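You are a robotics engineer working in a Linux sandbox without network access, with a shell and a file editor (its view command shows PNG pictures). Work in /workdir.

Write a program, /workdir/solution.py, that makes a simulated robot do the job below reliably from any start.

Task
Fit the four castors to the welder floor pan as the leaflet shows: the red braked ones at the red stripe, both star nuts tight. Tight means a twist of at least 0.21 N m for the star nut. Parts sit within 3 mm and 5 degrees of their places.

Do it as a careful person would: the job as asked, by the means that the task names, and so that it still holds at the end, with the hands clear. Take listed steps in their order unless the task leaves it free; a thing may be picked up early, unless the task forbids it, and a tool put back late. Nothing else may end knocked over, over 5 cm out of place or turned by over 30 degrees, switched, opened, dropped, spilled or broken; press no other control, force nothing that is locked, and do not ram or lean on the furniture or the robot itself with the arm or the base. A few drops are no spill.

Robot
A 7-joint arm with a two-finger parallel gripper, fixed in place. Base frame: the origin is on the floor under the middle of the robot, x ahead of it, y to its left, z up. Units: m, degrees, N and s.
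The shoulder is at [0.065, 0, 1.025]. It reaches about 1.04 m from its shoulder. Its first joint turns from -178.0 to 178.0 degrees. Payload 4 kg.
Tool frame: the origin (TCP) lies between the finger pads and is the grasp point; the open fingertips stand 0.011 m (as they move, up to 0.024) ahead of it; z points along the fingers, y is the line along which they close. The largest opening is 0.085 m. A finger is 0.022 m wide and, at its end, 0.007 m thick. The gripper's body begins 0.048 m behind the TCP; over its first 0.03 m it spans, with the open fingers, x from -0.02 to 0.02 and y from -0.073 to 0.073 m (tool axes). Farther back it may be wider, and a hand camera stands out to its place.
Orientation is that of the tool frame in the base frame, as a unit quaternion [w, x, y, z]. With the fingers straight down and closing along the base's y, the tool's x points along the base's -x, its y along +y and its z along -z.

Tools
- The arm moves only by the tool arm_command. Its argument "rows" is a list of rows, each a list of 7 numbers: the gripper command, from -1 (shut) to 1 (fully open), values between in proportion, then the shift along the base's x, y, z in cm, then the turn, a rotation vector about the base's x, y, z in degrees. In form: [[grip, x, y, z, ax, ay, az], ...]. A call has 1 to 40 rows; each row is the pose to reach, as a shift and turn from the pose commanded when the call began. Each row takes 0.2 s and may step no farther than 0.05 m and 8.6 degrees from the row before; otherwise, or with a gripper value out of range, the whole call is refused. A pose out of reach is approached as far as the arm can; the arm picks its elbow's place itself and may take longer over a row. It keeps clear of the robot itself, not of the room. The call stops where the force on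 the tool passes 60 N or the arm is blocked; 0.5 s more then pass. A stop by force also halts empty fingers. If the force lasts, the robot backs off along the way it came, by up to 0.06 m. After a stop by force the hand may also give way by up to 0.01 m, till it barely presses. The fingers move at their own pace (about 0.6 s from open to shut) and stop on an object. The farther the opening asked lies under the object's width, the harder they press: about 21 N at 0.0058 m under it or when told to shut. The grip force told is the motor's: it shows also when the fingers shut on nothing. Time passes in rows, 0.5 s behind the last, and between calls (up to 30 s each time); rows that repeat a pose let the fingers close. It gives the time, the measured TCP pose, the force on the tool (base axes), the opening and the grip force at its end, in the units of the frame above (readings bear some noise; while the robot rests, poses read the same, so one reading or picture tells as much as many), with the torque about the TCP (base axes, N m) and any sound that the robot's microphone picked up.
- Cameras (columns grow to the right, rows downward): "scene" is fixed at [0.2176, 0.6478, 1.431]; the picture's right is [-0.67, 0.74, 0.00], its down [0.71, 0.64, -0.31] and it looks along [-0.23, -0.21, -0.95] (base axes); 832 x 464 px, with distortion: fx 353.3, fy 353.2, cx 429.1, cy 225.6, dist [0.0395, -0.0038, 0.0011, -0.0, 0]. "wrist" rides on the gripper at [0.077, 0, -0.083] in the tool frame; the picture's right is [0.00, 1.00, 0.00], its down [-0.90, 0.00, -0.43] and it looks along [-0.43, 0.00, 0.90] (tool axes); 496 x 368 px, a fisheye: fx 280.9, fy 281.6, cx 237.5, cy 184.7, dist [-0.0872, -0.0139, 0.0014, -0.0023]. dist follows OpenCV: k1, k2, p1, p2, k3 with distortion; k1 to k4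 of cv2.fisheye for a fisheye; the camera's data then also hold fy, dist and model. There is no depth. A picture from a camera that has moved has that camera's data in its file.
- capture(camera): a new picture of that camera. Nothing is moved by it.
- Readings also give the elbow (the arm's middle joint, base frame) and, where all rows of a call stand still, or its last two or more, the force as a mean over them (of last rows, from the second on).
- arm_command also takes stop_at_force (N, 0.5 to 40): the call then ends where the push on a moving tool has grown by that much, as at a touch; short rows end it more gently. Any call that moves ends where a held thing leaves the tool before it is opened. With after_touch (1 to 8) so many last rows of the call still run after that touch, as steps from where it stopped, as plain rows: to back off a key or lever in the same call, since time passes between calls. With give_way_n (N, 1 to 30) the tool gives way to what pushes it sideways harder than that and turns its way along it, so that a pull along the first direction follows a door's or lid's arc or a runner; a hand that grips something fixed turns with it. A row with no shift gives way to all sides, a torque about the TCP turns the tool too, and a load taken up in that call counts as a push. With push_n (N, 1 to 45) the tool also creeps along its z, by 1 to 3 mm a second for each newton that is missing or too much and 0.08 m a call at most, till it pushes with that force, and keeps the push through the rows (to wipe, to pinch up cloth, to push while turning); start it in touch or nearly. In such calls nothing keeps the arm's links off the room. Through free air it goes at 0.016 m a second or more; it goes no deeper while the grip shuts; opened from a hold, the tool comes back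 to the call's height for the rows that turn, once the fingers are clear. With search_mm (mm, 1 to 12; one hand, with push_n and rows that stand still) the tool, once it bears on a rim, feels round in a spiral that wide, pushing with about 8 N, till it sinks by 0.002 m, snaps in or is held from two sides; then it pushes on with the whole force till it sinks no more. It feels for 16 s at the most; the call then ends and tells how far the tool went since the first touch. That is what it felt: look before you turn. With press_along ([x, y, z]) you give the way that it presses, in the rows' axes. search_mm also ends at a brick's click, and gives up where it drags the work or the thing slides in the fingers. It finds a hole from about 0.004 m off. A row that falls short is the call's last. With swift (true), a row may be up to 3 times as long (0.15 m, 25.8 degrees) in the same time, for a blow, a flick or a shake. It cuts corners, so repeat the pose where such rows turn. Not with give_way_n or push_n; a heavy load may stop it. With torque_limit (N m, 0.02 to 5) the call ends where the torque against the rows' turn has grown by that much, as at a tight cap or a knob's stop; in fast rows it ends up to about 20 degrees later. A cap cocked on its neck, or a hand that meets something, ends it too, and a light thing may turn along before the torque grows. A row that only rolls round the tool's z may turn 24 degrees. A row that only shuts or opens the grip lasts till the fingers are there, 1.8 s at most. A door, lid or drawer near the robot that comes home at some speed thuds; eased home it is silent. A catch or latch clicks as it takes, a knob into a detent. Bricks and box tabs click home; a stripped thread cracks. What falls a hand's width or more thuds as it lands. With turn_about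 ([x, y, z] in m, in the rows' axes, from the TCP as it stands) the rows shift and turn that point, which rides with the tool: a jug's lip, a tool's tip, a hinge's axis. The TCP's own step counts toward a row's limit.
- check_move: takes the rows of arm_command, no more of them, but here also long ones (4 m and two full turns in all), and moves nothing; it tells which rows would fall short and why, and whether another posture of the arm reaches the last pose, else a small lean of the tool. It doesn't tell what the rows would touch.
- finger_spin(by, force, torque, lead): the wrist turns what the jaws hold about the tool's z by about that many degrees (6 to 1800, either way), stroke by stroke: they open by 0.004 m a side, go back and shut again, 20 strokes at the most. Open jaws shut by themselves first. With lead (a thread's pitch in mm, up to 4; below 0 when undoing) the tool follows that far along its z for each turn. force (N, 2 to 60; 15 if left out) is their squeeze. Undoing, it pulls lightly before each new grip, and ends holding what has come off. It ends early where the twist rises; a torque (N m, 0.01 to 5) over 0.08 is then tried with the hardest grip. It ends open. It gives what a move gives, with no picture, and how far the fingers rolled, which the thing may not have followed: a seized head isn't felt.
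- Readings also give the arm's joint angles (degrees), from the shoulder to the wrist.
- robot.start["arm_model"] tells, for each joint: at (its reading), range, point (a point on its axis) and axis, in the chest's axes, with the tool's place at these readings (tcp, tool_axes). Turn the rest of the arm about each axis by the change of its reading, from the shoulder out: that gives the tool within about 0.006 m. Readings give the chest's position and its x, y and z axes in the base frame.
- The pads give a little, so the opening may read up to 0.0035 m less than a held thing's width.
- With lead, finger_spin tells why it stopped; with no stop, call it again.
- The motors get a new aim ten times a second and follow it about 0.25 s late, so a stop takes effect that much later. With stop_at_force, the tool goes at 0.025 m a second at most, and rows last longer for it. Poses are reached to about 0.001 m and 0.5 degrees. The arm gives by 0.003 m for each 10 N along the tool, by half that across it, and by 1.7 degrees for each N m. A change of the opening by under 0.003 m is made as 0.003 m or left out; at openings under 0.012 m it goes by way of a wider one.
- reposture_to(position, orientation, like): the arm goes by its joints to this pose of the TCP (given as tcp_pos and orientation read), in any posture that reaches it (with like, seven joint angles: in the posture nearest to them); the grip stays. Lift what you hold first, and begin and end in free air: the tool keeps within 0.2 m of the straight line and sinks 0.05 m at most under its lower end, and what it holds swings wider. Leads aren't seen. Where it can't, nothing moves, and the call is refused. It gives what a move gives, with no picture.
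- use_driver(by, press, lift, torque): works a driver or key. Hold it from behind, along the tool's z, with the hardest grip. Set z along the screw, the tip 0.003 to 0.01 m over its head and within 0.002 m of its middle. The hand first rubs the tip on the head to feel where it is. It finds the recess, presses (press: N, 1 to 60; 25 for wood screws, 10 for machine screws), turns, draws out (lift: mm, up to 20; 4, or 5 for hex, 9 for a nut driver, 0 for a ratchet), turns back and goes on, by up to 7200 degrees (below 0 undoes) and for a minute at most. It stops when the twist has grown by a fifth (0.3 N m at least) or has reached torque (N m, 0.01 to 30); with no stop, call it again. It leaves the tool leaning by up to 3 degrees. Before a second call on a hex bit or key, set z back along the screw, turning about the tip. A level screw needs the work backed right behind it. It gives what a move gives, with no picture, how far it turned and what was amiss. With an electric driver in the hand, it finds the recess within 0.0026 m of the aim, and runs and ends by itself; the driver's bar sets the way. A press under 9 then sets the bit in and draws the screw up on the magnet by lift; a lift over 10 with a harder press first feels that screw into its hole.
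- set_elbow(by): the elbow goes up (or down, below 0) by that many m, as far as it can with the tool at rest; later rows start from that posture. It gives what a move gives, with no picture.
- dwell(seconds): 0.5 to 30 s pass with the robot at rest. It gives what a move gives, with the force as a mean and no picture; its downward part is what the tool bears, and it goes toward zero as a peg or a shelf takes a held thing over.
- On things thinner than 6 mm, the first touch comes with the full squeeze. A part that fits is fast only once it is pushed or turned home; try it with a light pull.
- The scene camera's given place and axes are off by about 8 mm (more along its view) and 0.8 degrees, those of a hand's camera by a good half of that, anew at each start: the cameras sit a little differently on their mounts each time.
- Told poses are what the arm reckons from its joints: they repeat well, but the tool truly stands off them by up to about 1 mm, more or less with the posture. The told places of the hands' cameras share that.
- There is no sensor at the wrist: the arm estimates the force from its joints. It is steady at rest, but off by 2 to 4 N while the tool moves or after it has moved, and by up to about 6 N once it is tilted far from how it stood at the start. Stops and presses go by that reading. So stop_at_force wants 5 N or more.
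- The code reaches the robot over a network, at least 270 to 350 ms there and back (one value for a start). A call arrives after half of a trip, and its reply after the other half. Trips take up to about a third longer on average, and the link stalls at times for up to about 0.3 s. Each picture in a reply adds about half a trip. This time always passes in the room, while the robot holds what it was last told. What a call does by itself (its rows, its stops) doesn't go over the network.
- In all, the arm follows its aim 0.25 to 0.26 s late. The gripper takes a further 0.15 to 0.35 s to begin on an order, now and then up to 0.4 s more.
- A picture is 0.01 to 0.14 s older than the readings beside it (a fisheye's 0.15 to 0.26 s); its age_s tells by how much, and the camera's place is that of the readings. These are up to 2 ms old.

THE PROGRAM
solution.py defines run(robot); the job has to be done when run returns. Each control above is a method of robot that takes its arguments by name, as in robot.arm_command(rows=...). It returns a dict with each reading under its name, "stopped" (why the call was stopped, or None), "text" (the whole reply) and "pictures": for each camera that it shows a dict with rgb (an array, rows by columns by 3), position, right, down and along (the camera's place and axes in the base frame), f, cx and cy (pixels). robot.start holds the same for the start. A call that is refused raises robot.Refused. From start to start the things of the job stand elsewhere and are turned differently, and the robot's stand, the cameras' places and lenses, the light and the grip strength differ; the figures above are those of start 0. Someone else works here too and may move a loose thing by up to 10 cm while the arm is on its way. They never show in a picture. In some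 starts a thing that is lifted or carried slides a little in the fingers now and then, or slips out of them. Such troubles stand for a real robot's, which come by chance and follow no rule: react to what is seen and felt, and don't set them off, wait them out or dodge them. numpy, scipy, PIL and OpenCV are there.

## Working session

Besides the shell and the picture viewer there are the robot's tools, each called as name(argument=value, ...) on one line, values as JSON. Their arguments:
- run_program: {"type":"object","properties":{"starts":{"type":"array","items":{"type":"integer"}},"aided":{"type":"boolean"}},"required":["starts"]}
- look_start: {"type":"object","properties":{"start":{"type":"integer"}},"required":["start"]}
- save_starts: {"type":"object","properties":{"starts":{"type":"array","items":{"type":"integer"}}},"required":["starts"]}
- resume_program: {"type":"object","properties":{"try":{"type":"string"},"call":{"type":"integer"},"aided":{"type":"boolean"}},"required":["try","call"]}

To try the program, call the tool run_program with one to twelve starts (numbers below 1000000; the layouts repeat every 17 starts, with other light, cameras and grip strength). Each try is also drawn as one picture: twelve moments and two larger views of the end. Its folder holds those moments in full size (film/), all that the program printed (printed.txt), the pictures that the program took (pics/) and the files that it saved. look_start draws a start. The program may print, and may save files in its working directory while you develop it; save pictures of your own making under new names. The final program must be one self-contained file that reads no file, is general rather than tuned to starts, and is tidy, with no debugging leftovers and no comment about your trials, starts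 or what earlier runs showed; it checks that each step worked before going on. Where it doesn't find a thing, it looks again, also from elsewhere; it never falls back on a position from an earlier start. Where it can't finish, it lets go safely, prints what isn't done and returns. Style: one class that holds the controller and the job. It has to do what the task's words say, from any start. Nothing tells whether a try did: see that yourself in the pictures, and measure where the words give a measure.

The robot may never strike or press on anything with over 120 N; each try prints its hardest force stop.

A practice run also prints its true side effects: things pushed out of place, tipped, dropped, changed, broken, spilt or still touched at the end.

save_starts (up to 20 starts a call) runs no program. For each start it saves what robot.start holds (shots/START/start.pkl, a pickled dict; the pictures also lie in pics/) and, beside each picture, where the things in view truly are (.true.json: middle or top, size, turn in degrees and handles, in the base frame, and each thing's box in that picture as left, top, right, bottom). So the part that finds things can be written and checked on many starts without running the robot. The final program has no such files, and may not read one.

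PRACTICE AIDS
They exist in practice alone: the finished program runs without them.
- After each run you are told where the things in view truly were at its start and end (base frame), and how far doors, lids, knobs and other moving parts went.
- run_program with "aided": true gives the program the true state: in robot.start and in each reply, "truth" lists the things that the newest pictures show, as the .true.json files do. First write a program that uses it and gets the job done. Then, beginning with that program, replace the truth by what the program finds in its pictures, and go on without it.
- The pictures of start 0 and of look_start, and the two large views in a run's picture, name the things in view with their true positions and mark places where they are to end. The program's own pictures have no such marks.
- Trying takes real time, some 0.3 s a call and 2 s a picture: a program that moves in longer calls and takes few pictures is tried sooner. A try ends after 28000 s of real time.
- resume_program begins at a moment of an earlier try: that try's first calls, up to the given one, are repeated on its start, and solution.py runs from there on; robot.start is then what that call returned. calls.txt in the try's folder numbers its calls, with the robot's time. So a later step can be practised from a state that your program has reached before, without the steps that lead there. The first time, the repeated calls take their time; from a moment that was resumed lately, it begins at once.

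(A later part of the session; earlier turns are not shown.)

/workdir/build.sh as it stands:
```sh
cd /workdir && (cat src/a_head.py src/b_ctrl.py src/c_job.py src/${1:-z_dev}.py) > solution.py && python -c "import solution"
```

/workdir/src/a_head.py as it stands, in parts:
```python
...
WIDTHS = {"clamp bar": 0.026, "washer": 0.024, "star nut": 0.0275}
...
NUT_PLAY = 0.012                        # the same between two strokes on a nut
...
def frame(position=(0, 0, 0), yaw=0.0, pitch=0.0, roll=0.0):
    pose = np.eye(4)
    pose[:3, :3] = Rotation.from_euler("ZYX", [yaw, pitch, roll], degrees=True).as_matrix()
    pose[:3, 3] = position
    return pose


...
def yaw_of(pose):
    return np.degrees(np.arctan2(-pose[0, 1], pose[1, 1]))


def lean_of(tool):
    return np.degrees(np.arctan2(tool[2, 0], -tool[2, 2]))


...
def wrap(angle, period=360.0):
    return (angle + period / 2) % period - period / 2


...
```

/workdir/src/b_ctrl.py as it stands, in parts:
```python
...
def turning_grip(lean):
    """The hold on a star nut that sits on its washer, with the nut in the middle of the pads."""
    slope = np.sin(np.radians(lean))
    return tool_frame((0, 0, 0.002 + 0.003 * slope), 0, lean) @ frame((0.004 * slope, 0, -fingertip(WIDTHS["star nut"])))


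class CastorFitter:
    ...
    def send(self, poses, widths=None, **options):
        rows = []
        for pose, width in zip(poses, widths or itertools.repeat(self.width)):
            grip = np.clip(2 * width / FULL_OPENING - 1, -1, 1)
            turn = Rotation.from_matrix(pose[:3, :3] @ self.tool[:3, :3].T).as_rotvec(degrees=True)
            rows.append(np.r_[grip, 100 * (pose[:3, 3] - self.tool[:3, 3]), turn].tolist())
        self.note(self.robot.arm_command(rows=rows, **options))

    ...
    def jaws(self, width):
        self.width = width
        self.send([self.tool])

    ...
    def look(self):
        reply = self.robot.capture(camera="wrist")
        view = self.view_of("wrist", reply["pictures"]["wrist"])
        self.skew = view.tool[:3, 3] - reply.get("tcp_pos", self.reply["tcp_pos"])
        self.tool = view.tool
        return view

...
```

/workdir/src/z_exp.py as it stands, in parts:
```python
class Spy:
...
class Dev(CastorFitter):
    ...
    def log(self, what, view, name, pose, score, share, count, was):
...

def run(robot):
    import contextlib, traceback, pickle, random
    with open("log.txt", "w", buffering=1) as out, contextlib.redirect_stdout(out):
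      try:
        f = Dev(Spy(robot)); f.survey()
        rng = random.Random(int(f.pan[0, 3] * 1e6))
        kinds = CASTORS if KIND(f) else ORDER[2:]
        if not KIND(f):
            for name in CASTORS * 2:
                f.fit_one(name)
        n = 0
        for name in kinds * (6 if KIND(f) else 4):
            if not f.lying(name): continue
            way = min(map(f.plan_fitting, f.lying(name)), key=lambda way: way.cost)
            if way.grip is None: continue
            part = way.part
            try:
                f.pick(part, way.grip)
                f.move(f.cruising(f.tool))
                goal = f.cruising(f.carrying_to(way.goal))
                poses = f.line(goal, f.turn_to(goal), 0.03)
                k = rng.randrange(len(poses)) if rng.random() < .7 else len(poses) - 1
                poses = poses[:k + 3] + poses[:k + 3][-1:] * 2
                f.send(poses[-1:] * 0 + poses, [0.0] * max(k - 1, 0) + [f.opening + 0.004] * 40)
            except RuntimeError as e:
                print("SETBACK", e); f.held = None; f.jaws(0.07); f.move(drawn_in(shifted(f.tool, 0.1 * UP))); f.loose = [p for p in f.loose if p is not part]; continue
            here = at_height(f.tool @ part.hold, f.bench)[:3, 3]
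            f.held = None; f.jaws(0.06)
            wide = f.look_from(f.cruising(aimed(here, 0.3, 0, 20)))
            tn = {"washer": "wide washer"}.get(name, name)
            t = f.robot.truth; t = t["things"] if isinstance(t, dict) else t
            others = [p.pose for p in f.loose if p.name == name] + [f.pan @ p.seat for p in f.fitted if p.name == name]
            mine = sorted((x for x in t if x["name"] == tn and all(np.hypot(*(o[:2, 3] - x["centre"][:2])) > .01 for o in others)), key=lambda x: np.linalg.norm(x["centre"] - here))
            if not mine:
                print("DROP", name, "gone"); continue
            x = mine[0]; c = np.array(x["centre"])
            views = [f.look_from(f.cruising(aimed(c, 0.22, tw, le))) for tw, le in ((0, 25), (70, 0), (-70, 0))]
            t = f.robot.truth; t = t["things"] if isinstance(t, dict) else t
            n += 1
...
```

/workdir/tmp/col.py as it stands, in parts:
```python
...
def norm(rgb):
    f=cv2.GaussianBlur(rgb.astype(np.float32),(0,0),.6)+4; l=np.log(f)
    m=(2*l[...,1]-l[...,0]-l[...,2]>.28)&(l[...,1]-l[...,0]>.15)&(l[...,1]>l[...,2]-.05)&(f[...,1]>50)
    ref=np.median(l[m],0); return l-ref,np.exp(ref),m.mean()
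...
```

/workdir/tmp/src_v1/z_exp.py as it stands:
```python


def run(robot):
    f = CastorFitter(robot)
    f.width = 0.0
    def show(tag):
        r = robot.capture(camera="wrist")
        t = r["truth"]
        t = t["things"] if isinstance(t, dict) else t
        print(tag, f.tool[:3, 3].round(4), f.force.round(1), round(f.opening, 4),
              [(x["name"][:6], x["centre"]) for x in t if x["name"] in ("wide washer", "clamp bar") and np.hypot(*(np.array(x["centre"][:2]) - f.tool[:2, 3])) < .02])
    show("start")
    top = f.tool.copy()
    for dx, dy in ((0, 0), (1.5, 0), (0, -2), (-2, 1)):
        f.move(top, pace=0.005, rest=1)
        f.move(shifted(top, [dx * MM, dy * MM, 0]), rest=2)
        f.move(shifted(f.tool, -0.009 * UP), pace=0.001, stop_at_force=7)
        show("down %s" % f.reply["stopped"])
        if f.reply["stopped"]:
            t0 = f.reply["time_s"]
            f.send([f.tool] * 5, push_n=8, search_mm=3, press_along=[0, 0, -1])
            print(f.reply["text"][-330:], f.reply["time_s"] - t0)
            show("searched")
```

```bash
cd /workdir && for s in 34 35 36 38; do echo "== $s"; grep -v "^  [0-9]\|^felt" runs/018_start$s/log.txt | cut -c1-170 | awk '!/^stock/ || c++<3' | head -34; done
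```

```text
== 34
stock 0 [('braked', np.float64(0.77)), ('braked', np.float64(0.76)), ('plain ', np.float64(0.73)), ('plain ', np.float64(0.71)), ('clamp ', np.float64(0.75)), ('clamp ', 
braked castor cost 0.8 lean 10 twists 41 -22 
braked castor down: height 1.3 end 0.0 True
braked castor cost 4.8 lean 5 twists -71 44 staged
braked castor cost 0.0 lean 0 twists -47 -25 
braked castor down: height 0.4 end 0.0 True
plain castor cost 0.3 lean 5 twists -58 -7 
plain castor down: height -0.3 end 0.0 True
plain castor cost 0.6 lean 10 twists -45 -9 
  sound: 298 ['heard: thud']
  stop: 299 stopped in row 1: the held thing left the tool; the commanded pose is now the measured one
SETBACK 299 the arm did not get through (stopped in row 1: the held thing left the tool; the commanded pose is now the measured one)
stock 30 [('plain ', np.float64(0.71)), ('clamp ', np.float64(0.77)), ('clamp ', np.float64(0.64)), ('washer', np.float64(0.76)), ('star n', np.float64(0.64)), ('star n',
plain castor cost 1.9 lean 15 twists -63 -10 
plain castor down: height 0.4 end 0.0 True
clamp bar cost 1.2 lean 0 twists 17 -21 
clamp bar down: height -0.4 end 0.0 True
SETBACK 449 the clamp bar does not sit in its place
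stock 47 [('clamp ', np.float64(0.74)), ('clamp ', np.float64(0.67)), ('washer', np.float64(0.78)), ('star n', np.float64(0.7)), ('washer', 0.43), ('washer', 0.38)]
clamp bar cost 1.2 lean 0 twists 59 -5 
clamp bar down: height -0.8 end 0.0 True
clamp bar cost 3.1 lean 0 twists 0 -6 
clamp bar down: height 26.0 end 0.0 True
  stop: 605 stopped in row 5: it sank and bears again, or is held from two sides; the commanded pose is now the measured o
SEARCHED clamp bar -3.1 stopped in row 5: it sank and bears again, or is held from two sides; the commanded pose is now the measured one
washer cost 3.0 lean -10 twists -8 -46 
washer down: height 6.0 end 6.9 False
washer cost 4.4 lean 5 twists -17 -37 
washer down: height 5.4 end 6.1 False
star nut cost 1.2 lean 0 twists -40 24 
star nut down: height 6.9 end 7.5 False
strokes: cost 1.2 lean 0 twist 0
TURNED 2295 [-0.01  0.23  0.32  0.11  0.29]
SETBACK 1084 no star nut was found
== 35
stock 0 [('braked', np.float64(0.75)), ('braked', np.float64(0.68)), ('plain ', np.float64(0.66)), ('plain ', np.float64(0.63)), ('clamp ', np.float64(0.72)), ('clamp ', 
braked castor cost 0.0 lean 0 twists -15 -35 
braked castor down: height 0.3 end 0.0 True
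braked castor cost 2.6 lean 0 twists -16 152 
braked castor down: height 0.2 end 0.0 True
SETBACK 190 the braked castor does not sit in its place
stock 17 [('braked', np.float64(0.43)), ('plain ', np.float64(0.66)), ('plain ', np.float64(0.65)), ('clamp ', np.float64(0.7)), ('clamp ', np.float64(0.68)), ('washer', 
braked castor cost 0.0 lean 0 twists -25 -28 
SETBACK 263 the braked castor is not where it was
stock 19 [('braked', np.float64(0.43)), ('plain ', np.float64(0.64)), ('plain ', np.float64(0.64)), ('clamp ', np.float64(0.71)), ('clamp ', np.float64(0.68)), ('washer',
braked castor cost 0.0 lean 0 twists -25 -28 
braked castor down: height 0.7 end 0.0 True
plain castor cost 0.0 lean 0 twists -20 -13 
plain castor down: height 3.9 end 0.0 True
SEARCHED plain castor 0.4 None
plain castor cost 1.0 lean 15 twists -21 -20 
plain castor down: height -2.2 end 0.0 True
clamp bar cost 1.8 lean -10 twists 54 -27 
clamp bar down: height -1.0 end 0.0 True
clamp bar cost 2.0 lean 10 twists 64 -14 
SETBACK 566 the clamp bar is not where it was
clamp bar cost 4.2 lean 25 twists 42 -54 
clamp bar down: height -1.0 end 0.0 True
washer cost 4.2 lean 0 twists -33 -44 
washer down: height 5.0 end 5.8 False
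washer cost 7.4 lean -20 twists -8 -49 
washer down: height 6.0 end 6.0 False
star nut cost 1.2 lean 0 twists -41 -29 
star nut down: height 7.6 end 7.5 True
strokes: cost 1.2 lean 0 twist 0
TURNED 2340 [0.11 0.26 0.06 0.23 0.33]
star nut cost 1.2 lean 0 twists -43 32 
star nut down: height 7.9 end 7.5 True
strokes: cost 1.2 lean 0 twist 0
== 36
stock 0 [('braked', np.float64(0.74)), ('braked', np.float64(0.74)), ('plain ', np.float64(0.78)), ('plain ', np.float64(0.77)), ('clamp ', np.float64(0.79)), ('clamp ', 
braked castor cost 0.0 lean 0 twists -4 -21 
braked castor down: height 1.1 end 0.0 True
braked castor cost 0.0 lean 0 twists 53 -28 
braked castor down: height 2.0 end 0.0 True
SEARCHED braked castor 1.9 None
plain castor cost 0.0 lean 0 twists 13 -7 
plain castor down: height -1.9 end 0.0 True
plain castor cost 1.3 lean 15 twists 51 -6 
plain castor down: height -3.0 end 0.0 True
clamp bar cost 1.8 lean 0 twists 78 -22 
clamp bar down: height -0.5 end 0.0 True
clamp bar cost 5.7 lean 10 twists 10 46 
clamp bar down: height 0.8 end 0.0 True
washer cost 2.4 lean 0 twists -23 23 
washer down: height 6.0 end 6.6 False
washer cost 3.4 lean 15 twists -37 -40 
washer down: height 5.0 end 6.3 False
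star nut cost 1.2 lean 0 twists -45 23 
star nut down: height 6.9 end 7.5 False
strokes: cost 1.2 lean 0 twist 0
SETBACK 987 the star nut does not get tight
stock 84 [('washer', np.float64(0.7))]
strokes: cost 3.0 lean 0 twist 0
TURNED 765 [0.21 0.24 0.12 0.19 0.34]
SETBACK 1137 no star nut was found
stock 90 [('washer', np.float64(0.67))]
SETBACK 1168 no star nut was found
star nut cost 4.2 lean 0 twists -38 11 
star nut down: height 7.9 end 7.5 False
strokes: cost 1.2 lean 0 twist 0
SETBACK 1680 the star nut does not get tight
strokes: cost 1.2 lean 0 twist 0
TURNED 1800 [ 0.23  0.25 -0.04  0.23  0.34]
== 38
stock 0 [('braked', np.float64(0.75)), ('braked', np.float64(0.74)), ('plain ', np.float64(0.71)), ('plain ', np.float64(0.7)), ('clamp ', np.float64(0.73)), ('clamp ', n
braked castor cost 0.0 lean 0 twists 37 -21 
  stop: 101 stopped in row 7: the held thing left the tool; the commanded pose is now the measured one
SETBACK 101 the arm did not get through (stopped in row 7: the held thing left the tool; the commanded pose is now the measured one)
stock 3 [('braked', np.float64(0.75)), ('plain ', np.float64(0.72)), ('plain ', np.float64(0.7)), ('clamp ', np.float64(0.71)), ('clamp ', np.float64(0.57)), ('washer', n
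braked castor cost 0.0 lean 0 twists 31 -21 
braked castor down: height 0.5 end 0.0 True
SETBACK 213 no braked castor was found
stock 12 [('plain ', np.float64(0.73)), ('plain ', np.float64(0.7)), ('clamp ', np.float64(0.77)), ('clamp ', np.float64(0.69)), ('washer', np.float64(0.71)), ('star n', 
SETBACK 240 no braked castor was found
SETBACK 297 no braked castor was found
SETBACK 352 no braked castor was found
SETBACK 410 no braked castor was found
SETBACK 465 no braked castor was found
SETBACK 521 no braked castor was found
braked castor cost 2.3 lean 0 twists -145 -17 
SETBACK 624 the braked castor is not where it was
SETBACK 660 no braked castor was found
SETBACK 716 no braked castor was found
SETBACK 773 no braked castor was found
NOT DONE: fit a braked castor, fit a plain castor, fit a plain castor, fit a clamp bar, fit a clamp bar, fit a washer, fit a washer, fit a star nut, fit a star nut, tight
```

```bash
cd /workdir && for s in 35 36 40 42 44; do echo "== $s"; grep "^felt\|^strokes\|TURNED\|not get tight" runs/018_start$s/log.txt | awk '/^felt/{printf "%d ", $2*100; next}{print "\n" $0}' | cut -c1-330 | grep -v '^$'; done
```

```text
== 35
strokes: cost 1.2 lean 0 twist 0
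6 -10 1 8 -2 -1 9 -1 6 -2 -3 0 5 -5 5 -2 1 6 1 -3 10 -4 3 5 1 -1 -7 -3 -10 -1 -1 0 -1 4 -8 -1 -1 1 1 -3 -2 15 1 -3 1 -1 2 4 11 26 6 23 33 
TURNED 2340 [0.11 0.26 0.06 0.23 0.33]
strokes: cost 1.2 lean 0 twist 0
9 10 7 14 -1 1 0 0 -1 6 1 6 4 -7 1 8 1 -1 -3 0 1 -1 -1 -1 -11 0 0 -1 -4 0 0 -2 -2 -2 5 1 2 -11 -1 2 0 1 0 2 3 12 -1 10 26 27 8 24 10 16 17 17 23 24 14 19 27 23 11 24 13 15 30 
SETBACK 1662 the star nut does not get tight
strokes: cost 1.2 lean 0 twist 0
33 5 33 
TURNED 90 [0.   0.   0.33 0.05 0.33]
== 36
strokes: cost 1.2 lean 0 twist 0
-2 7 3 6 3 3 0 0 4 1 -3 -1 -3 1 0 0 3 0 5 -1 0 0 3 -1 3 -1 3 -2 4 3 1 -1 -2 -1 -1 3 -1 3 -1 -2 0 -1 2 5 -1 3 2 10 25 6 6 8 12 17 2 16 5 2 8 16 5 15 16 4 10 18 3 
SETBACK 987 the star nut does not get tight
strokes: cost 3.0 lean 0 twist 0
2 2 0 6 12 9 6 13 8 16 17 33 10 21 24 12 19 34 
TURNED 765 [0.21 0.24 0.12 0.19 0.34]
strokes: cost 1.2 lean 0 twist 0
-1 3 -7 -1 -1 -1 -1 -3 0 -5 1 -2 -3 2 3 1 0 1 1 0 -1 -1 -1 -2 3 3 3 2 3 1 3 -2 -2 1 1 2 0 1 2 -5 -1 2 -3 2 -3 -2 -7 6 28 8 16 -5 8 20 3 8 16 6 14 21 6 11 25 8 19 25 2 
SETBACK 1680 the star nut does not get tight
strokes: cost 1.2 lean 0 twist 0
13 6 11 8 7 5 14 14 14 10 8 8 10 17 27 12 19 27 10 15 22 14 15 15 13 17 11 16 18 -7 18 24 15 6 25 5 23 25 -4 23 34 
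TURNED 1800 [ 0.23  0.25 -0.04  0.23  0.34]
== 40
strokes: cost 1.2 lean 0 twist 0
2 1 2 6 3 -1 1 -1 8 3 -2 2 -2 -2 0 0 -1 -2 14 -2 -1 2 -2 0 4 -1 -2 -1 -1 1 1 -8 -9 1 0 4 0 5 -14 -2 -4 -4 0 -4 -1 -1 2 11 24 17 18 21 17 25 16 18 14 17 19 15 13 23 -4 19 33 -3 16 
SETBACK 1310 the star nut does not get tight
strokes: cost 1.2 lean 0 twist 0
21 28 0 9 28 1 13 14 9 13 14 20 20 16 -3 23 13 9 22 9 4 28 15 3 28 -8 0 16 15 5 27 -3 2 18 -1 12 25 -11 15 32 -6 7 32 -1 14 27 4 11 24 5 18 24 -2 6 26 2 19 12 2 18 17 9 11 20 -3 -5 18 
SETBACK 1770 the star nut does not get tight
strokes: cost 2.2 lean 15 twist 0
10 11 11 16 21 19 10 11 24 8 13 14 -1 11 -2 13 10 5 -1 7 -2 -13 8 2 4 -5 -2 0 -2 -6 -7 1 -3 0 -5 2 8 -10 0 9 6 1 -1 -9 -5 -7 -6 -4 -3 3 6 7 -10 10 3 8 -5 -3 -1 0 -2 0 4 3 -1 7 9 
SETBACK 2274 the star nut does not get tight
strokes: cost 1.2 lean 0 twist 0
strokes: cost 1.2 lean 0 twist 0
11 5 6 2 11 5 5 -9 3 7 8 15 8 20 30 8 22 20 8 15 15 17 16 16 0 13 34 8 14 34 
TURNED 1305 [0.13 0.34 0.08 0.14 0.34]
== 42
strokes: cost 1.2 lean 0 twist 0
3 -22 5 0 0 -4 -4 0 0 -5 -2 -12 -7 -3 -1 -12 3 14 2 2 3 0 -2 -1 0 -2 0 2 3 -3 -2 0 1 -1 -1 1 0 -3 7 -3 -1 -3 4 0 -2 -3 4 2 22 10 22 6 13 18 5 10 24 10 11 28 20 5 33 
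TURNED 2790 [0.11 0.29 0.2  0.05 0.33]
strokes: cost 1.2 lean 0 twist 15
-3 2 -4 15 20 -2 -9 -1 2 -10 -2 -7 -11 -3 6 -14 -16 10 2 1 0 11 -2 -1 1 3 -1 -4 -1 2 -3 -11 11 -1 3 -1 -2 -1 2 1 2 -2 -1 0 -1 2 0 0 13 20 13 4 10 23 -1 14 25 2 8 16 0 7 -2 -1 11 11 20 
SETBACK 1507 the star nut does not get tight
strokes: cost 1.2 lean 0 twist 0
7 21 22 20 2 -3 36 3 -9 20 -13 19 25 4 6 16 3 15 18 -7 10 16 1 24 24 0 12 17 -15 16 25 17 21 22 1 6 9 11 11 16 4 12 13 8 19 10 9 20 6 9 13 8 10 12 -16 -3 7 -6 -2 1 4 -5 -3 -8 4 0 -8 
SETBACK 1949 the star nut does not get tight
strokes: cost 1.2 lean 0 twist 0
3 3 5 -6 12 20 0 12 27 -12 7 21 8 6 19 2 17 18 1 13 26 -3 14 15 15 14 30 -4 26 21 7 17 21 7 14 14 -4 21 25 3 13 36 
TURNED 1845 [0.21 0.25 0.03 0.13 0.36]
== 44
strokes: cost 1.2 lean 0 twist 0
-4 -4 6 -1 4 0 -10 -2 2 4 -2 2 -3 0 -1 2 1 4 -3 -2 0 -2 -4 0 0 0 -1 0 -1 -3 -2 4 -1 -2 -1 6 0 1 5 -4 -2 0 3 -1 -1 -1 3 18 21 0 14 25 6 18 22 8 18 17 2 19 12 2 9 18 8 18 18 
SETBACK 1089 the star nut does not get tight
strokes: cost 1.2 lean 0 twist 0
19 11 21 13 2 10 0 11 7 -5 -1 10 1 3 -7 2 4 -3 0 -2 -3 0 1 -2 0 -1 0 4 5 10 4 7 7 11 8 9 11 8 -2 9 5 5 6 11 15 8 21 11 9 23 28 10 14 28 12 20 22 11 11 21 10 22 19 11 28 23 10 
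SETBACK 1542 the star nut does not get tight
strokes: cost 1.2 lean 0 twist 0
18 22 20 13 28 15 13 18 10 11 26 2 15 22 12 20 25 -6 16 20 0 10 18 -10 17 27 -14 17 28 1 19 31 
TURNED 1395 [0.17 0.29 0.01 0.19 0.31]
```

```bash
cd /workdir && grep -l finger_spin runs/*/calls.txt; for f in $(grep -l finger_spin runs/*/calls.txt | head -3); do grep finger_spin $f | head -5 | cut -c1-300; done; ls runs/018_start40 | grep -v "^v[0-9]" | head -20; tail -3 runs/018_start40/calls.txt | cut -c1-400; ls runs/006_start12 runs/016_start13 | grep -v "^v[0-9]" | head -30
```

```text
runs/009_start1/calls.txt
runs/010_start1/calls.txt
runs/012_start1/calls.txt
299 587.9 s finger_spin
301 660.4 s finger_spin
303 736.2 s finger_spin
337 849.0 s finger_spin
339 922.1 s finger_spin
299 587.9 s finger_spin
301 660.4 s finger_spin
303 736.2 s finger_spin
337 849.0 s finger_spin
339 922.1 s finger_spin
299 587.9 s finger_spin
301 660.4 s finger_spin
303 736.2 s finger_spin
337 849.0 s finger_spin
339 922.1 s finger_spin
calls.txt
film
film.png
log.txt
pics
printed.txt
solution.py
survey.pkl
survey107.pkl
survey119.pkl
survey120.pkl
survey128.pkl
survey129.pkl
survey130.pkl
survey131.pkl
survey132.pkl
survey33.pkl
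survey51.pkl
survey95.pkl
1259 2766.2 s arm_command
1260 2766.5 s capture
1261 2774.7 s arm_command
runs/006_start12:
calls.txt
film
film.png
pics
printed.txt
solution.py

runs/016_start13:
calls.txt
film
film.png
pics
printed.txt
solution.py
```

```bash
cd /workdir && for s in 37 39 45; do echo "== $s"; grep "^felt\|^strokes\|TURNED\|not get tight" runs/018_start$s/log.txt | awk '/^felt/{printf "%d ", $2*100; next}{print "\n" $0}' | cut -c1-330 | grep -v '^$'; done; for s in 14 16 17; do grep "^felt\|^strokes\|TURNED\|not get tight" runs/014_start$s/log.txt | tail -8 | cut -c1-200; done
```

```text
== 37
strokes: cost 1.2 lean 0 twist 0
2 6 0 -3 1 0 2 -3 -1 4 -4 18 3 3 6 -2 4 1 -3 8 4 4 -6 0 -2 -1 -1 -1 15 -17 3 -2 0 5 1 -1 0 0 2 -1 -2 -2 -6 9 -2 0 0 -5 21 34 21 23 
TURNED 2295 [-0.05  0.21  0.34  0.21  0.23]
strokes: cost 3.0 lean 15 twist -22
2 0 14 5 8 9 -13 7 5 -11 -1 13 8 0 -14 6 -9 -22 11 7 6 4 -6 3 1 1 0 -9 -4 -7 7 4 8 6 4 23 16 1 -11 -6 0 2 -1 -1 10 -5 -11 7 8 40 53 
TURNED 2250 [-0.11  0.07  0.08  0.4   0.53]
== 39
strokes: cost 1.2 lean 0 twist 15
3 2 -2 3 10 -1 3 1 -2 -15 -4 2 2 3 1 7 -1 0 1 3 21 8 18 5 3 6 -7 -10 20 14 0 -9 -1 1 -7 0 9 3 3 0 -2 -11 4 9 15 3 0 3 1 16 28 50 
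TURNED 2295 [0.03 0.01 0.16 0.29 0.5 ]
strokes: cost 1.3 lean 0 twist 22
-8 -8 0 -11 -1 -2 8 2 -6 -2 3 -5 1 16 3 17 6 0 7 7 6 2 4 -14 0 2 -3 4 2 3 -1 4 0 7 -1 5 1 4 0 -5 -2 2 -2 -16 2 0 7 2 28 32 62 
TURNED 2250 [0.07 0.02 0.28 0.32 0.62]
== 45
strokes: cost 1.3 lean 0 twist 38
-8 -1 -10 1 0 -4 -20 -2 18 0 -2 -4 -1 -2 7 3 4 1 5 0 -14 -1 7 0 -23 -1 0 -23 1 -1 3 -3 5 -3 0 3 0 0 -10 7 2 -20 12 -1 22 -2 -28 0 7 7 14 9 11 19 14 27 41 
TURNED 2520 [0.11 0.19 0.14 0.27 0.41]
TURNED 2248 [-0.01 -0.11  0.01  0.04  0.55  0.52]
0.07 0.49 0.49 TURNED 2230 [-0.03  0.02 -0.03  0.07  0.49  0.49]
TURNED 2275 [-0.    0.01  0.1   0.19  0.34  0.32]
0.12 0.25 0.24 TURNED 2220 [-0.01 -0.01  0.    0.12  0.25  0.24]
0.08 0.39 0.32 TURNED 2290 [-0.01 -0.05  0.    0.08  0.39  0.32]
TURNED 2350 [-0.03 -0.    0.07  0.24  0.27  0.39]
```

```bash
cd /workdir && grep -l torque_limit runs/*/solution.py | tr '\n' ' '; for r in 009_start1 010_start1 012_start1 013_start12 015_start13 016_start13; do echo "== $r"; wc -l < runs/$r/printed.txt; grep -v "^  [0-9]" runs/$r/printed.txt | tail -14 | cut -c1-330; done
```

```text
== 009_start1
167
tcp_pos: [0.3692, 0.4458, 0.8021]
orientation: [0.001, 0.741, -0.672, 0.009]
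ft_force: [1.5, -0.8, -1.1]
mean force: [1.3, -0.73, -1.09]
ft_torque: [0.1, 0.26, 0.16]
opening: 0.0411
grip_force: 0.1
joint angles: [70.3, 48.0, 25.7, 84.7, -22.5, 52.7, -122.7]
elbow: [0.172, 0.2939, 1.3039]
chest position: [0.0002, 0.0, 1.0248]
chest axes: [[1.0, 0.0, 0.0], [0.0, 1.0, 0.0], [0.0, 0.0, 1.0]]
fingers rolled: 322.0
strokes: 4
stopped: the twist at the wrist rose to the torque asked for
== 010_start1
5
open 0.13 shut 0.19/28.1/35 0.18/28.1/-9.9 0.02/28.1/-9.9 0.10/28.1/-10.1 0.11/28.1/-10.1 -0.01/28.1/-10.1 0.11/28.1/-10.0 0.04/27.5/-10.0 -0.06/27.5/-10.1 0.11/27.5/-10.0 0.09/27.5/-9.7 [ 2.5 -0.8 -2. ]
open -0.06 shut -0.12/28.1/35 0.05/28.1/-10.1 0.12/28.1/-10.0 0.30/28.1/-9.8 0.19/28.1/-10.1 -0.12/28.1/-9.9 0.21/28.1/-10.3 0.00/28.1/-10.0 0.11/28.1/-9.7 0.11/28.1/-10.2 0.22/28.1/-9.9 [ 3.6 -1.1  0. ]
open 0.00 shut 0.00/27.2/35 0.15/27.2/-10.0 0.03/27.2/-10.0 0.23/27.2/-10.2 0.06/27.2/-9.9 0.20/27.2/-9.9 0.09/27.2/-10.0 0.05/27.2/-9.9 0.02/27.2/-10.0 0.04/27.2/-10.1 0.11/27.2/-9.9 [ 2.1 -0.6 -3.4]
open -0.14 shut -0.09/27.5/35 0.16/27.5/-9.8 0.06/27.5/-9.8 0.20/27.5/-9.8 0.26/27.5/-10.3 0.21/27.2/-9.7 0.20/27.2/-9.7 0.38/27.2/-10.2 0.45/27.2/-9.5 0.49/27.2/-9.9 0.46/28.1/-10.0 [ 0.9 -2.8 -1.3]
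open 0.01 shut 0.03/27.2/34 0.26/28.1/-9.4 0.30/27.5/-10.3 0.33/26.9/-9.8 0.40/27.5/-9.9 0.28/28.1/-10.3 0.39/27.2/-9.6 0.40/27.5/-9.8 0.36/28.1/-10.1 0.05/27.2/-10.1 0.59/27.5/-9.6 [ 0.6 -2.9 -2.9]
== 012_start1
10
([50.0], [-49.0])
shut -0.05 (51, -49): 0.07/-49 ([-49.0], [-49.0])
shut 0.10 (-49, -49): -0.07/-150 ([-150.0], [-49.0])
shut 0.08 (-150, -49): 0.02/110 ([110.0], [-49.0])
shut 0.03 (110, -49): 0.02/104 0.20/98 0.22/92 0.29/86 0.13/80 0.22/74 0.24/69 0.12/68 0.16/66 0.24/61 0.18/55 0.50/50 0.44/46 0.24/40 decay 0.09 0.03 -0.06 -0.01 0.00 0.06 open -0.09 -0.09 -0.09 -0.09 -0.09 -0.09 ([40.0], [-50.0])
shut 0.14 (40, -50): 0.18/40 0.38/39 0.43/31 0.37/30 0.33/30 0.48/30 decay 0.40 0.33 0.33 0.33 0.27 0.29 open 0.20 0.20 0.19 0.20 0.20 0.20 ([29.0], [-51.0])
0.21 ['fingers rolled: 0.0', 'strokes: 2', 'stopped: the twist at the wrist rose to the torque asked for'] ([30.0], [-51.0])
0.3 ['fingers rolled: 16.0', 'strokes: 2', 'stopped: the twist at the wrist rose to the torque asked for'] ([29.0], [-51.0])
0.4 ['chest axes: [[1.0, 0.0, 0.0], [0.0, 1.0, 0.0], [0.0, 0.0, 1.0]]', 'fingers rolled: 60.0', 'strokes: 3'] ([28.0], [-51.0])
0.6 ['chest axes: [[1.0, 0.0, 0.0], [0.0, 1.0, 0.0], [0.0, 0.0, 1.0]]', 'fingers rolled: 60.0', 'strokes: 1'] ([28.0], [-51.0])
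== 013_start12
11
start [0.4506 0.3542 0.8048] [ 0.5 -0.7  0.6] 0.0229 [('wide w', [0.452, 0.354, 0.789]), ('clamp ', [0.449, 0.355, 0.761])]
down stopped in row 10: the force on the tool changed by as much as was asked; the commanded pose now lies on the row's line, as far along as the tool got [0.4506 0.3542 0.7998] [ 0.3 -2.   1.7] 0.0229 [('wide w', [0.452, 0.355, 0.784]), ('clamp ', [0.449, 0.355, 0.761])]
 allow a turn about the tool's z of: [190.0, -260.0]
the tool went since the first touch: [-0.0038, -0.0005, -0.0063]
chest position: [0.0, -0.0, 1.0248]
chest axes: [[1.0, 0.0, 0.0], [0.0, 1.0, 0.0], [0.0, 0.0, 1.0]]
stopped in row 5: it sank and bears again, or is held from two sides; the commanded pose is now the measured one 9.399999999999977
searched [0.4473 0.354  0.7934] [ 1.3 -1.8  2.2] 0.0229 [('wide w', [0.449, 0.354, 0.78]), ('clamp ', [0.449, 0.355, 0.761])]
down None [0.4518 0.3541 0.7956] [-0.1 -0.8  1.2] 0.0229 [('wide w', [0.454, 0.354, 0.782]), ('clamp ', [0.449, 0.355, 0.761])]
down None [0.4506 0.3524 0.7965] [ 1.  -1.6  1.7] 0.0229 [('wide w', [0.453, 0.353, 0.783]), ('clamp ', [0.449, 0.355, 0.761])]
down None [0.4485 0.3553 0.796 ] [ 1.5 -1.   0.4] 0.0229 [('wide w', [0.451, 0.355, 0.783]), ('clamp ', [0.449, 0.355, 0.761])]
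== 015_start13
33
 raised side -0.01 z 0.35 [57 34 -4 87  2 59 88]
 lean side -0.05 z 0.32 [ 33  41 -17  84 -20  65 114]
 raised side -0.01 z 0.32 [ 41  40  -3  85 -29  68 122]
r 0.62 side 0.05 z 0.26 [ 70  51  25  57 -20  76  12]
 turn 7.5 side 0.03 z 0.27 [ 65  50  14  57 -11  74  52]
 turn -7.5 side 0.05 z 0.27 [ 70  50  24  58 -19  75  11]
 turn 22.5 side -0.03 z 0.27 [ 56  50 -10  57   8  74  41]
 turn -22.5 side 0.05 z 0.27 [ 70  50  25  57 -19  75  11]
 move side 0.03 z 0.27 [ 65  50  13  57 -10  74  51]
 raised side 0.03 z 0.27 [ 65  50  13  57 -10  74  51]
 move side 0.01 z 0.27 [61 50  4 56 -3 74 92]
 raised side 0.01 z 0.27 [61 50  4 56 -3 74 92]
 lean side -0.02 z 0.24 [ 42  55  -9  53 -23  80 108]
 raised side -0.02 z 0.24 [ 42  55  -9  53 -23  79 108]
== 016_start13
1
side -0.17 [0.31 0.06 0.27] [ 11  51 -54  96  16  44  72] [0.321 0.436 0.865] 90 28 [-0.7, 0.1, 1.4]
```

```bash
cd /workdir && awk '$2>845 && $2<880' runs/018_start36/calls.txt | tr '\n' ';' ; echo; grep -n "strokes" -A12 runs/018_start45/log.txt | grep " pan " | head -2;  awk '$2>1020 && $2<1050' runs/018_start45/calls.txt | tr '\n' ';'; echo; grep " pan " runs/018_start45/log.txt | tail -14 | cut -c1-100;  grep " pan " runs/018_start37/log.txt | tail -5 | cut -c1-100; awk '$2>1335 && $2<1355' runs/018_start37/calls.txt | tr '\n' ';'
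```

```text
422 846.4 s arm_command;423 847.8 s arm_command;424 852.3 s arm_command;425 853.7 s arm_command;426 858.1 s arm_command;427 859.4 s arm_command;428 863.8 s arm_command;429 865.2 s arm_command;430 869.9 s arm_command;431 871.3 s arm_command;432 871.6 s capture;433 877.0 s arm_command;434 878.4 s arm_command;
115-  81 t815 pan pan sc 0.631 sh 0.99 n 240 d [0.6 0.5 0.7] 0.1 err [ 1.5 -0.4  0.3]
509 1023.9 s arm_command;510 1025.8 s arm_command;511 1030.4 s arm_command;512 1032.0 s arm_command;513 1036.8 s arm_command;514 1038.2 s arm_command;515 1042.9 s arm_command;516 1044.4 s arm_command;517 1044.8 s capture;
  86 t1005 pan pan sc 0.652 sh 1.00 n 246 d [-0.1  0.1  0.4] -0.0 err [ 1.3 -0.7  0.5]
  87 t1044 pan pan sc 0.648 sh 1.00 n 246 d [ 0.1  0.3 -0.2] -0.0 err [ 1.4 -0.5  0.3]
  88 t1082 pan pan sc 0.664 sh 1.00 n 249 d [0.4 0.2 0.3] -0.0 err [ 1.8 -0.3  0.6]
  89 t1119 pan pan sc 0.650 sh 1.00 n 244 d [ 0.2  0.2 -0. ] -0.0 err [ 1.  -0.   0.5]
  90 t1146 pan pan sc 0.856 sh 0.98 n 291 d [ 0.  -0.  -0.3] -0.0 err [ 1.  -0.1  0.2]
  92 t1170 pan pan sc 0.841 sh 0.97 n 312 d [-0.4  0.2 -0.3] -0.0 err [ 0.6  0.1 -0.2]
  93 t1199 pan pan sc 0.842 sh 0.98 n 316 d [ 0.1 -0.1  0.4] -0.0 err [0.7 0.  0.3]
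  94 t1232 pan pan sc 0.851 sh 0.96 n 314 d [ 0.  -0.  -0.2] 0.0 err [ 0.8 -0.   0.1]
  95 t1266 pan pan sc 0.853 sh 0.99 n 330 d [ 0.1  0.1 -0. ] -0.0 err [0.8 0.1 0. ]
  96 t1299 pan pan sc 0.853 sh 0.98 n 334 d [-0.1  0.2 -0.3] 0.0 err [ 0.7  0.3 -0.3]
  97 t1333 pan pan sc 0.842 sh 0.97 n 331 d [ 0.2 -0.3  0.4] -0.0 err [ 0.9 -0.   0.1]
  98 t1366 pan pan sc 0.852 sh 0.97 n 331 d [0. 0. 0.] 0.0 err [ 0.9 -0.   0.2]
  99 t1397 pan pan sc 0.852 sh 0.97 n 334 d [-0.2  0.1  0.1] 0.0 err [0.7 0.1 0.3]
  100 t1429 pan pan sc 0.847 sh 0.98 n 333 d [-0.1  0.1  0.1] -0.0 err [0.6 0.2 0.3]
  104 t1276 pan pan sc 0.664 sh 0.98 n 224 d [ 0.3 -0.3 -0.3] -0.0 err [0.9 0.5 0.1]
  105 t1315 pan pan sc 0.661 sh 0.99 n 228 d [ 0.3 -0.4  0.1] -0.1 err [1.2 0.1 0.2]
  106 t1351 pan pan sc 0.619 sh 1.00 n 208 d [ 0.3 -0.1 -0.1] -0.0 err [1.5 1.  0.2]
  107 t1388 pan pan sc 0.670 sh 0.97 n 223 d [ 0.5 -0.1 -0.1] -0.1 err [1.1 0.9 0.1]
  108 t1414 pan pan sc 0.807 sh 0.98 n 254 d [-0.2  0.1  0.2] 0.0 err [0.9 1.1 0.2]
633 1338.3 s arm_command;634 1339.5 s arm_command;635 1344.0 s arm_command;636 1345.4 s arm_command;637 1349.8 s arm_command;638 1351.0 s arm_command;639 1351.3 s capture;
```

```bash
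cd /workdir && for s in 40 41 43 44 45; do echo "== $s"; grep -v "^  [0-9]\|^felt\|^stock\|^strokes\|down: height" runs/018_start$s/log.txt | cut -c1-120 | uniq -f2 | grep -B1 "SETBACK\|SEARCHED\|sound" | grep -v "^--" | head -24; done
```

```text
== 40
braked castor cost 0.5 lean 0 twists 97 -6 
SEARCHED braked castor 1.7 None
plain castor cost 2.0 lean 25 twists 29 -26 
SETBACK 379 the plain castor does not sit in its place
clamp bar cost 2.3 lean 0 twists -64 23 
SETBACK 571 the clamp bar is not where it was
star nut cost 1.2 lean 0 twists -49 -50 
SETBACK 1310 the star nut does not get tight
SETBACK 2325 the arm did not get through (None)
TURNED 1305 [0.13 0.34 0.08 0.14 0.34]
SETBACK 2564 no star nut can be reached
== 41
plain castor cost 0.5 lean 5 twists -54 -2 
SEARCHED plain castor 2.0 None
clamp bar cost 1.4 lean 0 twists -80 -16 
SETBACK 360 the clamp bar does not sit in its place
washer cost 4.2 lean 0 twists -29 0 
SETBACK 574 no washer can be reached
washer cost 7.4 lean -5 twists 151 28 
SETBACK 650 the washer is not where it was
washer cost 1.2 lean 0 twists -40 -31 
SETBACK 762 the fingers missed the washer
  stop: 814 stopped in row 4: the held thing left the tool; the commanded pose is now the measured one
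SETBACK 814 the washer could not be lifted (stopped in row 4: the held thing left the tool; the commanded pose is now th
washer cost 1.2 lean 0 twists -37 -16 
SETBACK 867 the fingers missed the washer
washer cost 1.2 lean 0 twists -37 -16 
SETBACK 921 the fingers missed the washer
washer cost 1.2 lean 0 twists -37 -16 
SETBACK 977 the fingers missed the washer
  stop: 1032 stopped in row 2: the held thing left the tool; the commanded pose is now the measured one
SETBACK 1032 the fingers missed the washer
washer cost 1.2 lean 0 twists -50 29 
SETBACK 1084 the fingers missed the washer
  stop: 1136 stopped in row 1: the held thing left the tool; the commanded pose is now the measured one
SETBACK 1137 the fingers missed the washer
== 43
braked castor cost 1.5 lean 0 twists 121 -33 
SEARCHED braked castor 1.2 None
plain castor cost 1.0 lean 15 twists 10 -17 
SETBACK 256 the fingers missed the plain castor
  stop: 444 stopped in row 4: the arm was blocked; the commanded pose is now the measured one
SETBACK 444 the arm did not get through (stopped in row 4: the arm was blocked; the commanded pose is now the measured o
  stop: 513 stopped in row 2: the arm was blocked; the commanded pose is now the measured one
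SETBACK 513 the arm did not get through (stopped in row 2: the arm was blocked; the commanded pose is now the measured o
  stop: 581 stopped in row 2: the arm was blocked (upper arm on something outside); the commanded pose is now the measur
SETBACK 581 the arm did not get through (stopped in row 2: the arm was blocked (upper arm on something outside); the com
  stop: 649 stopped in row 2: the arm was blocked; the commanded pose is now the measured one
SETBACK 649 the arm did not get through (stopped in row 2: the arm was blocked; the commanded pose is now the measured o
  stop: 718 stopped in row 2: the arm was blocked (upper arm on something outside); the commanded pose is now the measur
SETBACK 718 the arm did not get through (stopped in row 2: the arm was blocked (upper arm on something outside); the com
  stop: 786 stopped in row 2: the arm was blocked; the commanded pose is now the measured one
SETBACK 786 the arm did not get through (stopped in row 2: the arm was blocked; the commanded pose is now the measured o
  stop: 858 stopped in row 1: the arm was blocked; the commanded pose is now the measured one
SETBACK 858 the arm did not get through (stopped in row 1: the arm was blocked; the commanded pose is now the measured o
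  stop: 925 stopped in row 2: the arm was blocked; the commanded pose is now the measured one
SETBACK 925 the arm did not get through (stopped in row 2: the arm was blocked; the commanded pose is now the measured o
  stop: 992 stopped in row 2: the arm was blocked; the commanded pose is now the measured one
SETBACK 992 the arm did not get through (stopped in row 2: the arm was blocked; the commanded pose is now the measured o
  stop: 1059 stopped in row 2: the arm was blocked; the commanded pose is now the measured one
SETBACK 1059 the arm did not get through (stopped in row 2: the arm was blocked; the commanded pose is now the measured 
== 44
clamp bar cost 1.2 lean 0 twists -60 -18 
SETBACK 348 the clamp bar does not sit in its place
star nut cost 1.2 lean 0 twists 43 -48 
SETBACK 1089 the star nut does not get tight
TURNED 1395 [0.17 0.29 0.01 0.19 0.31]
SETBACK 1770 no star nut can be reached
== 45
braked castor cost 0.9 lean 10 twists -28 67 
SEARCHED braked castor 1.7 None
  stop: 248 stopped in row 4: the held thing left the tool; the commanded pose is now the measured one
SETBACK 248 the plain castor could not be lifted (stopped in row 4: the held thing left the tool; the commanded pose is 
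washer cost 1.6 lean 0 twists 9 62 
SETBACK 582 the fingers met something on the way to the washer
TURNED 2520 [0.11 0.19 0.14 0.27 0.41]
SETBACK 1146 no star nut can be reached
```

```bash
cd /workdir && cp src/z_dev.py src/z_exp.py && python - <<'E'
s=open('/workdir/src/z_exp.py').read()
s=s[:s.index('def run(robot)')]+'''
def run(robot):
    f = Dev(Spy(robot)); f.tints["wrist"] = np.log([80., 115, 100])
    f.width = WIDTHS["star nut"] + NUT_PLAY
    f.look()
    t = f.robot.truth; t = t["things"] if isinstance(t, dict) else t
    lean = round(lean_of(f.tool) / 5) * 5
    grip = turning_grip(lean)
    base = f.tool @ np.linalg.inv(grip)
    centre = base[:3, 3].copy(); first = yaw_of(f.tool) + 45
    def at(h): return frame(centre, h) @ grip
    def truth():
        f.look(); t = f.robot.truth; t = t["things"] if isinstance(t, dict) else t
        n = min((x for x in t if x["name"] == "star nut"), key=lambda x: np.linalg.norm(x["centre"] - centre))
        return n["yaw"]
    def felt(): return (f.reply["ft_torque"] + np.cross(f.tool[:3, 3] - centre, f.reply["ft_force"]))[2]
    out = []
    last = truth()
    for k in range(22):
        now = first + wrap(yaw_of(f.tool) - first)
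        back = [at(h) for h in np.linspace(now, first + 4, 9)[1:]] + [at(first + 4), at(first), at(first)]
        f.send(back)
        forth = [at(first)] * 3 + [at(h) for h in np.linspace(first, first - 45, 10)[1:]]
        f.send(forth, [0.0] * len(forth), torque_limit=0.25)
        stopped, a, ang = f.reply["stopped"], felt(), wrap(first - yaw_of(f.tool))
        f.jaws(f.width)
        b = felt(); y = truth()
        out.append("%s%.0f/%.2f/%.0f" % ("S" if stopped else "", ang, a - b, wrap(last - y))); last = y
        if stopped and k < 12: said = stopped
    print(lean, " ".join(out))
'''
open('/workdir/src/z_exp.py','w').write(s)
E
sh build.sh z_exp
```

```text
(no output)
```

resume_program(try="018_start36", call=423, aided=true)

```text
start 36: the program ran to its end; ended at 1028 s after 90 calls; force stops 0; side effects: none; picture: runs/019_start36/film.png
truly, at the start (base frame, m): welder floor pan middle [0.326, 0.466, 0.756], turned -44.0 degrees; braked castor middle [0.379, 0.226, 0.732], turned 32.0 degrees; braked castor middle [0.17, 0.584, 0.732], turned -47.0 degrees; clamp bar middle [0.095, 0.744, 0.739], turned 142.0 degrees; wide washer middle [0.171, 0.421, 0.746], turned -43.0 degrees; plain castor middle [0.371, 0.678, 0.732], turned 115.0 degrees; plain castor middle [0.617, 0.365, 0.732], turned -133.0 degrees; clamp bar middle [0.456, 0.576, 0.739], turned -137.0 degrees; wide washer middle [0.213, 0.381, 0.746], turned -43.0 degrees; star nut middle [0.067, 0.482, 0.736], turned -167.0 degrees; star nut middle [0.29, 0.295, 0.736], turned -157.0 degrees; braked castor wheel middle [0.18, 0.574, 0.771], turned to -0.0 degrees (shut 0.0, open 360.0); braked castor fork middle [0.174, 0.58, 0.752], turned to 0.0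 degrees (shut 0.0, open 360.0); washer rest middle [0.192, 0.401, 0.737], turned -43.0 degrees; braked castor pedal middle [0.194, 0.559, 0.742], turned to -0.0 degrees (shut 0.0, open 24.0); brass outlet guide middle [-0.019, 0.7, 0.746], turned 45.0 degrees
truly, at the end (base frame, m): welder floor pan middle [0.33, 0.467, 0.756], turned -45.0 degrees; braked castor middle [0.313, 0.577, 0.752], turned 44.0 degrees; braked castor middle [0.22, 0.484, 0.752], turned -135.0 degrees; clamp bar middle [0.393, 0.402, 0.761], turned 137.0 degrees; wide washer middle [0.393, 0.402, 0.77], turned -72.0 degrees; plain castor middle [0.44, 0.449, 0.752], turned 45.0 degrees; plain castor middle [0.346, 0.357, 0.752], turned -135.0 degrees; clamp bar middle [0.267, 0.531, 0.76], turned 135.0 degrees; star nut middle [0.266, 0.531, 0.778], turned -151.0 degrees; braked castor fork middle [0.216, 0.481, 0.772], turned to -1.8 degrees (shut 0.0, open 360.0); braked castor fork middle [0.317, 0.58, 0.772], turned to -2.5 degrees (shut 0.0, open 360.0); braked castor wheel middle [0.209, 0.475, 0.791], turned to -0.5 degrees (shut 0.0, open 360.0); braked castor wheel middle [0.324, 0.586, 0.791], turned to -0.6 degrees (shut 0.0, open 360.0); braked castor pedal middle [0.194, 0.461, 0.762], turned to -0.0 degrees (shut 0.0, open 24.0); braked castor pedal middle [0.339, 0.6, 0.762], turned to -0.0 degrees (shut 0.0, open 24.0); washer rest middle [0.192, 0.401, 0.737], turned -43.0 degrees
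truly, parts that move: braked castor wheel turns from 0 (shut) to 360 (open) degrees: -0 at the start, -0.5 to 0.1 on the way, 0.1 at the end; braked castor fork turns from 0 (shut) to 360 (open) degrees: 0 at the start, -2.2 to 0.1 on the way, -1.8 at the end; braked castor pedal turns from 0 (shut) to 24 (open) degrees: -0 at the start, -0 to -0 on the way, -0 at the end; braked castor wheel turns from 0 (shut) to 360 (open) degrees: -0 at the start, -0 to -0 on the way, 0 at the end; braked castor wheel turns from 0 (shut) to 360 (open) degrees: -0 at the start, -0 to -0 on the way, -0 at the end; plain castor wheel turns from 0 (shut) to 360 (open) degrees: -0 at the start, -0.2 to -0 on the way, 0 at the end; braked castor pedal turns from 0 (shut) to 24 (open) degrees: -0 at the start, -0 to -0 on the way, -0 at the end; braked castor pedal turns from 0 (shut) to 24 (open) degrees: -0 at the start, -0 to -0 on the way, -0 at the end
  stop: 854 stopped in row 3: the torque grew by the amount asked; the commanded pose is now the measured one
  stop: 876 stopped in row 3: the torque grew by the amount asked; the commanded pose is now the measured one
  stop: 944 stopped in row 8: the torque grew by the amount asked; the commanded pose is now the measured one
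  stop: 960 stopped in row 9: the torque grew by the amount asked; the commanded pose is now the measured one
  stop: 968 stopped in row 10: the torque grew by the amount asked; the commanded pose is now the measured one
  stop: 985 stopped in row 10: the torque grew by the amount asked; the commanded pose is now the measured one
  stop: 1011 stopped in row 7: the torque grew by the amount asked; the commanded pose is now the measured one
  stop: 1018 stopped in row 5: the torque grew by the amount asked; the commanded pose is now the measured one
0 S-0/0.01/0 45/-0.01/45 45/0.01/45 S-0/-0.01/0 45/0.03/46 45/-0.03/44 45/0.11/45 45/0.26/27 45/0.22/2 45/0.15/2 45/0.06/0 S18/-0.05/0 45/-0.01/1 S21/-0.06/0 S23/-0.04/0 45/0.12/0 S32/-0.13/1 45/0.02/0 45/0.05/0 S17/-0.19/0 S3/-0.13/0 45/0.06/0
```

resume_program(try="018_start45", call=510, aided=true)

```text
start 45: the program ran to its end; ended at 1207 s after 90 calls; force stops 0; side effects: none; picture: runs/020_start45/film.png
truly, at the start (base frame, m): welder floor pan middle [0.353, 0.523, 0.756], turned -144.0 degrees; braked castor middle [0.504, 0.402, 0.732], turned 16.0 degrees; braked castor middle [0.099, 0.597, 0.732], turned -177.0 degrees; clamp bar middle [0.088, 0.446, 0.739], turned 50.0 degrees; wide washer middle [0.225, 0.358, 0.746], turned -44.0 degrees; plain castor middle [0.239, 0.739, 0.732], turned 178.0 degrees; plain castor middle [0.573, 0.507, 0.732], turned 24.0 degrees; clamp bar middle [0.566, 0.271, 0.739], turned 156.0 degrees; wide washer middle [0.267, 0.318, 0.746], turned -44.0 degrees; star nut middle [0.138, 0.381, 0.736], turned 165.0 degrees; star nut middle [0.431, 0.303, 0.736], turned 100.0 degrees; washer rest middle [0.246, 0.338, 0.737], turned -44.0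 degrees; braked castor wheel middle [0.517, 0.406, 0.771], turned to -0.0 degrees (shut 0.0, open 360.0); braked castor fork middle [0.508, 0.403, 0.752], turned to 0.0 degrees (shut 0.0, open 360.0); braked castor pedal middle [0.537, 0.412, 0.742], turned to -0.0 degrees (shut 0.0, open 24.0); plain castor wheel middle [0.586, 0.513, 0.771], turned to -0.0 degrees (shut 0.0, open 360.0)
truly, at the end (base frame, m): welder floor pan middle [0.354, 0.526, 0.756], turned -144.0 degrees; braked castor middle [0.389, 0.632, 0.752], turned 126.0 degrees; braked castor middle [0.465, 0.524, 0.752], turned -54.0 degrees; clamp bar middle [0.427, 0.578, 0.761], turned 37.0 degrees; plain castor middle [0.319, 0.42, 0.752], turned -54.0 degrees; plain castor middle [0.242, 0.527, 0.752], turned 126.0 degrees; clamp bar middle [0.281, 0.473, 0.76], turned -144.0 degrees; wide washer middle [0.427, 0.578, 0.77], turned -7.0 degrees; star nut middle [0.138, 0.381, 0.736], turned 165.0 degrees; star nut middle [0.281, 0.473, 0.778], turned 83.0 degrees; plain castor fork middle [0.322, 0.416, 0.772], turned to -0.5 degrees (shut 0.0, open 360.0); plain castor fork middle [0.239, 0.531, 0.772], turned to 0.2 degrees (shut 0.0, open 360.0); plain castor wheel middle [0.327, 0.409, 0.791], turned to -0.1 degrees (shut 0.0, open 360.0); plain castor wheel middle [0.234, 0.539, 0.791], turned to -3.0 degrees (shut 0.0, open 360.0); washer rest middle [0.246, 0.338, 0.737], turned -44.0 degrees; braked castor fork middle [0.468, 0.52, 0.772], turned to 0.6 degrees (shut 0.0, open 360.0)
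truly, parts that move: braked castor wheel turns from 0 (shut) to 360 (open) degrees: -0 at the start, -0 to 1 on the way, 1 at the end; braked castor fork turns from 0 (shut) to 360 (open) degrees: 0 at the start, -0.9 to 0.9 on the way, 0.6 at the end; braked castor pedal turns from 0 (shut) to 24 (open) degrees: -0 at the start, -0 to -0 on the way, -0 at the end; plain castor wheel turns from 0 (shut) to 360 (open) degrees: -0 at the start, -3 to 22.3 on the way, 0 at the end; plain castor fork turns from 0 (shut) to 360 (open) degrees: 0 at the start, -0.5 to 0.4 on the way, -0.5 at the end; plain castor wheel turns from 0 (shut) to 360 (open) degrees: -0 at the start, -0 to -0 on the way, -0 at the end; plain castor wheel turns from 0 (shut) to 360 (open) degrees: -0 at the start, -0 to -0 on the way, -0 at the end; braked castor wheel turns from 0 (shut) to 360 (open) degrees: -0 at the start, -0.1 to -0 on the way, -0.1 at the end
  stop: 1041 stopped in row 3: the torque grew by the amount asked; the commanded pose is now the measured one
  stop: 1074 stopped in row 5: the torque grew by the amount asked; the commanded pose is now the measured one
  stop: 1142 stopped in row 12: the torque grew by the amount asked; the commanded pose is now the measured one
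  stop: 1174 stopped in row 7: the torque grew by the amount asked; the commanded pose is now the measured one
  stop: 1182 stopped in row 7: the torque grew by the amount asked; the commanded pose is now the measured one
  stop: 1197 stopped in row 5: the torque grew by the amount asked; the commanded pose is now the measured one
0 45/-0.02/45 S0/-0.01/0 45/-0.03/45 45/-0.02/45 45/0.01/45 S5/-0.01/5 45/-0.01/44 45/0.02/44 45/0.02/45 45/0.04/44 45/-0.06/46 45/-0.02/44 45/0.28/45 S45/0.08/23 45/0.16/0 45/0.16/1 45/0.16/0 S10/-0.18/1 S10/-0.06/0 44/0.16/0 S1/-0.09/0 45/0.01/1
```

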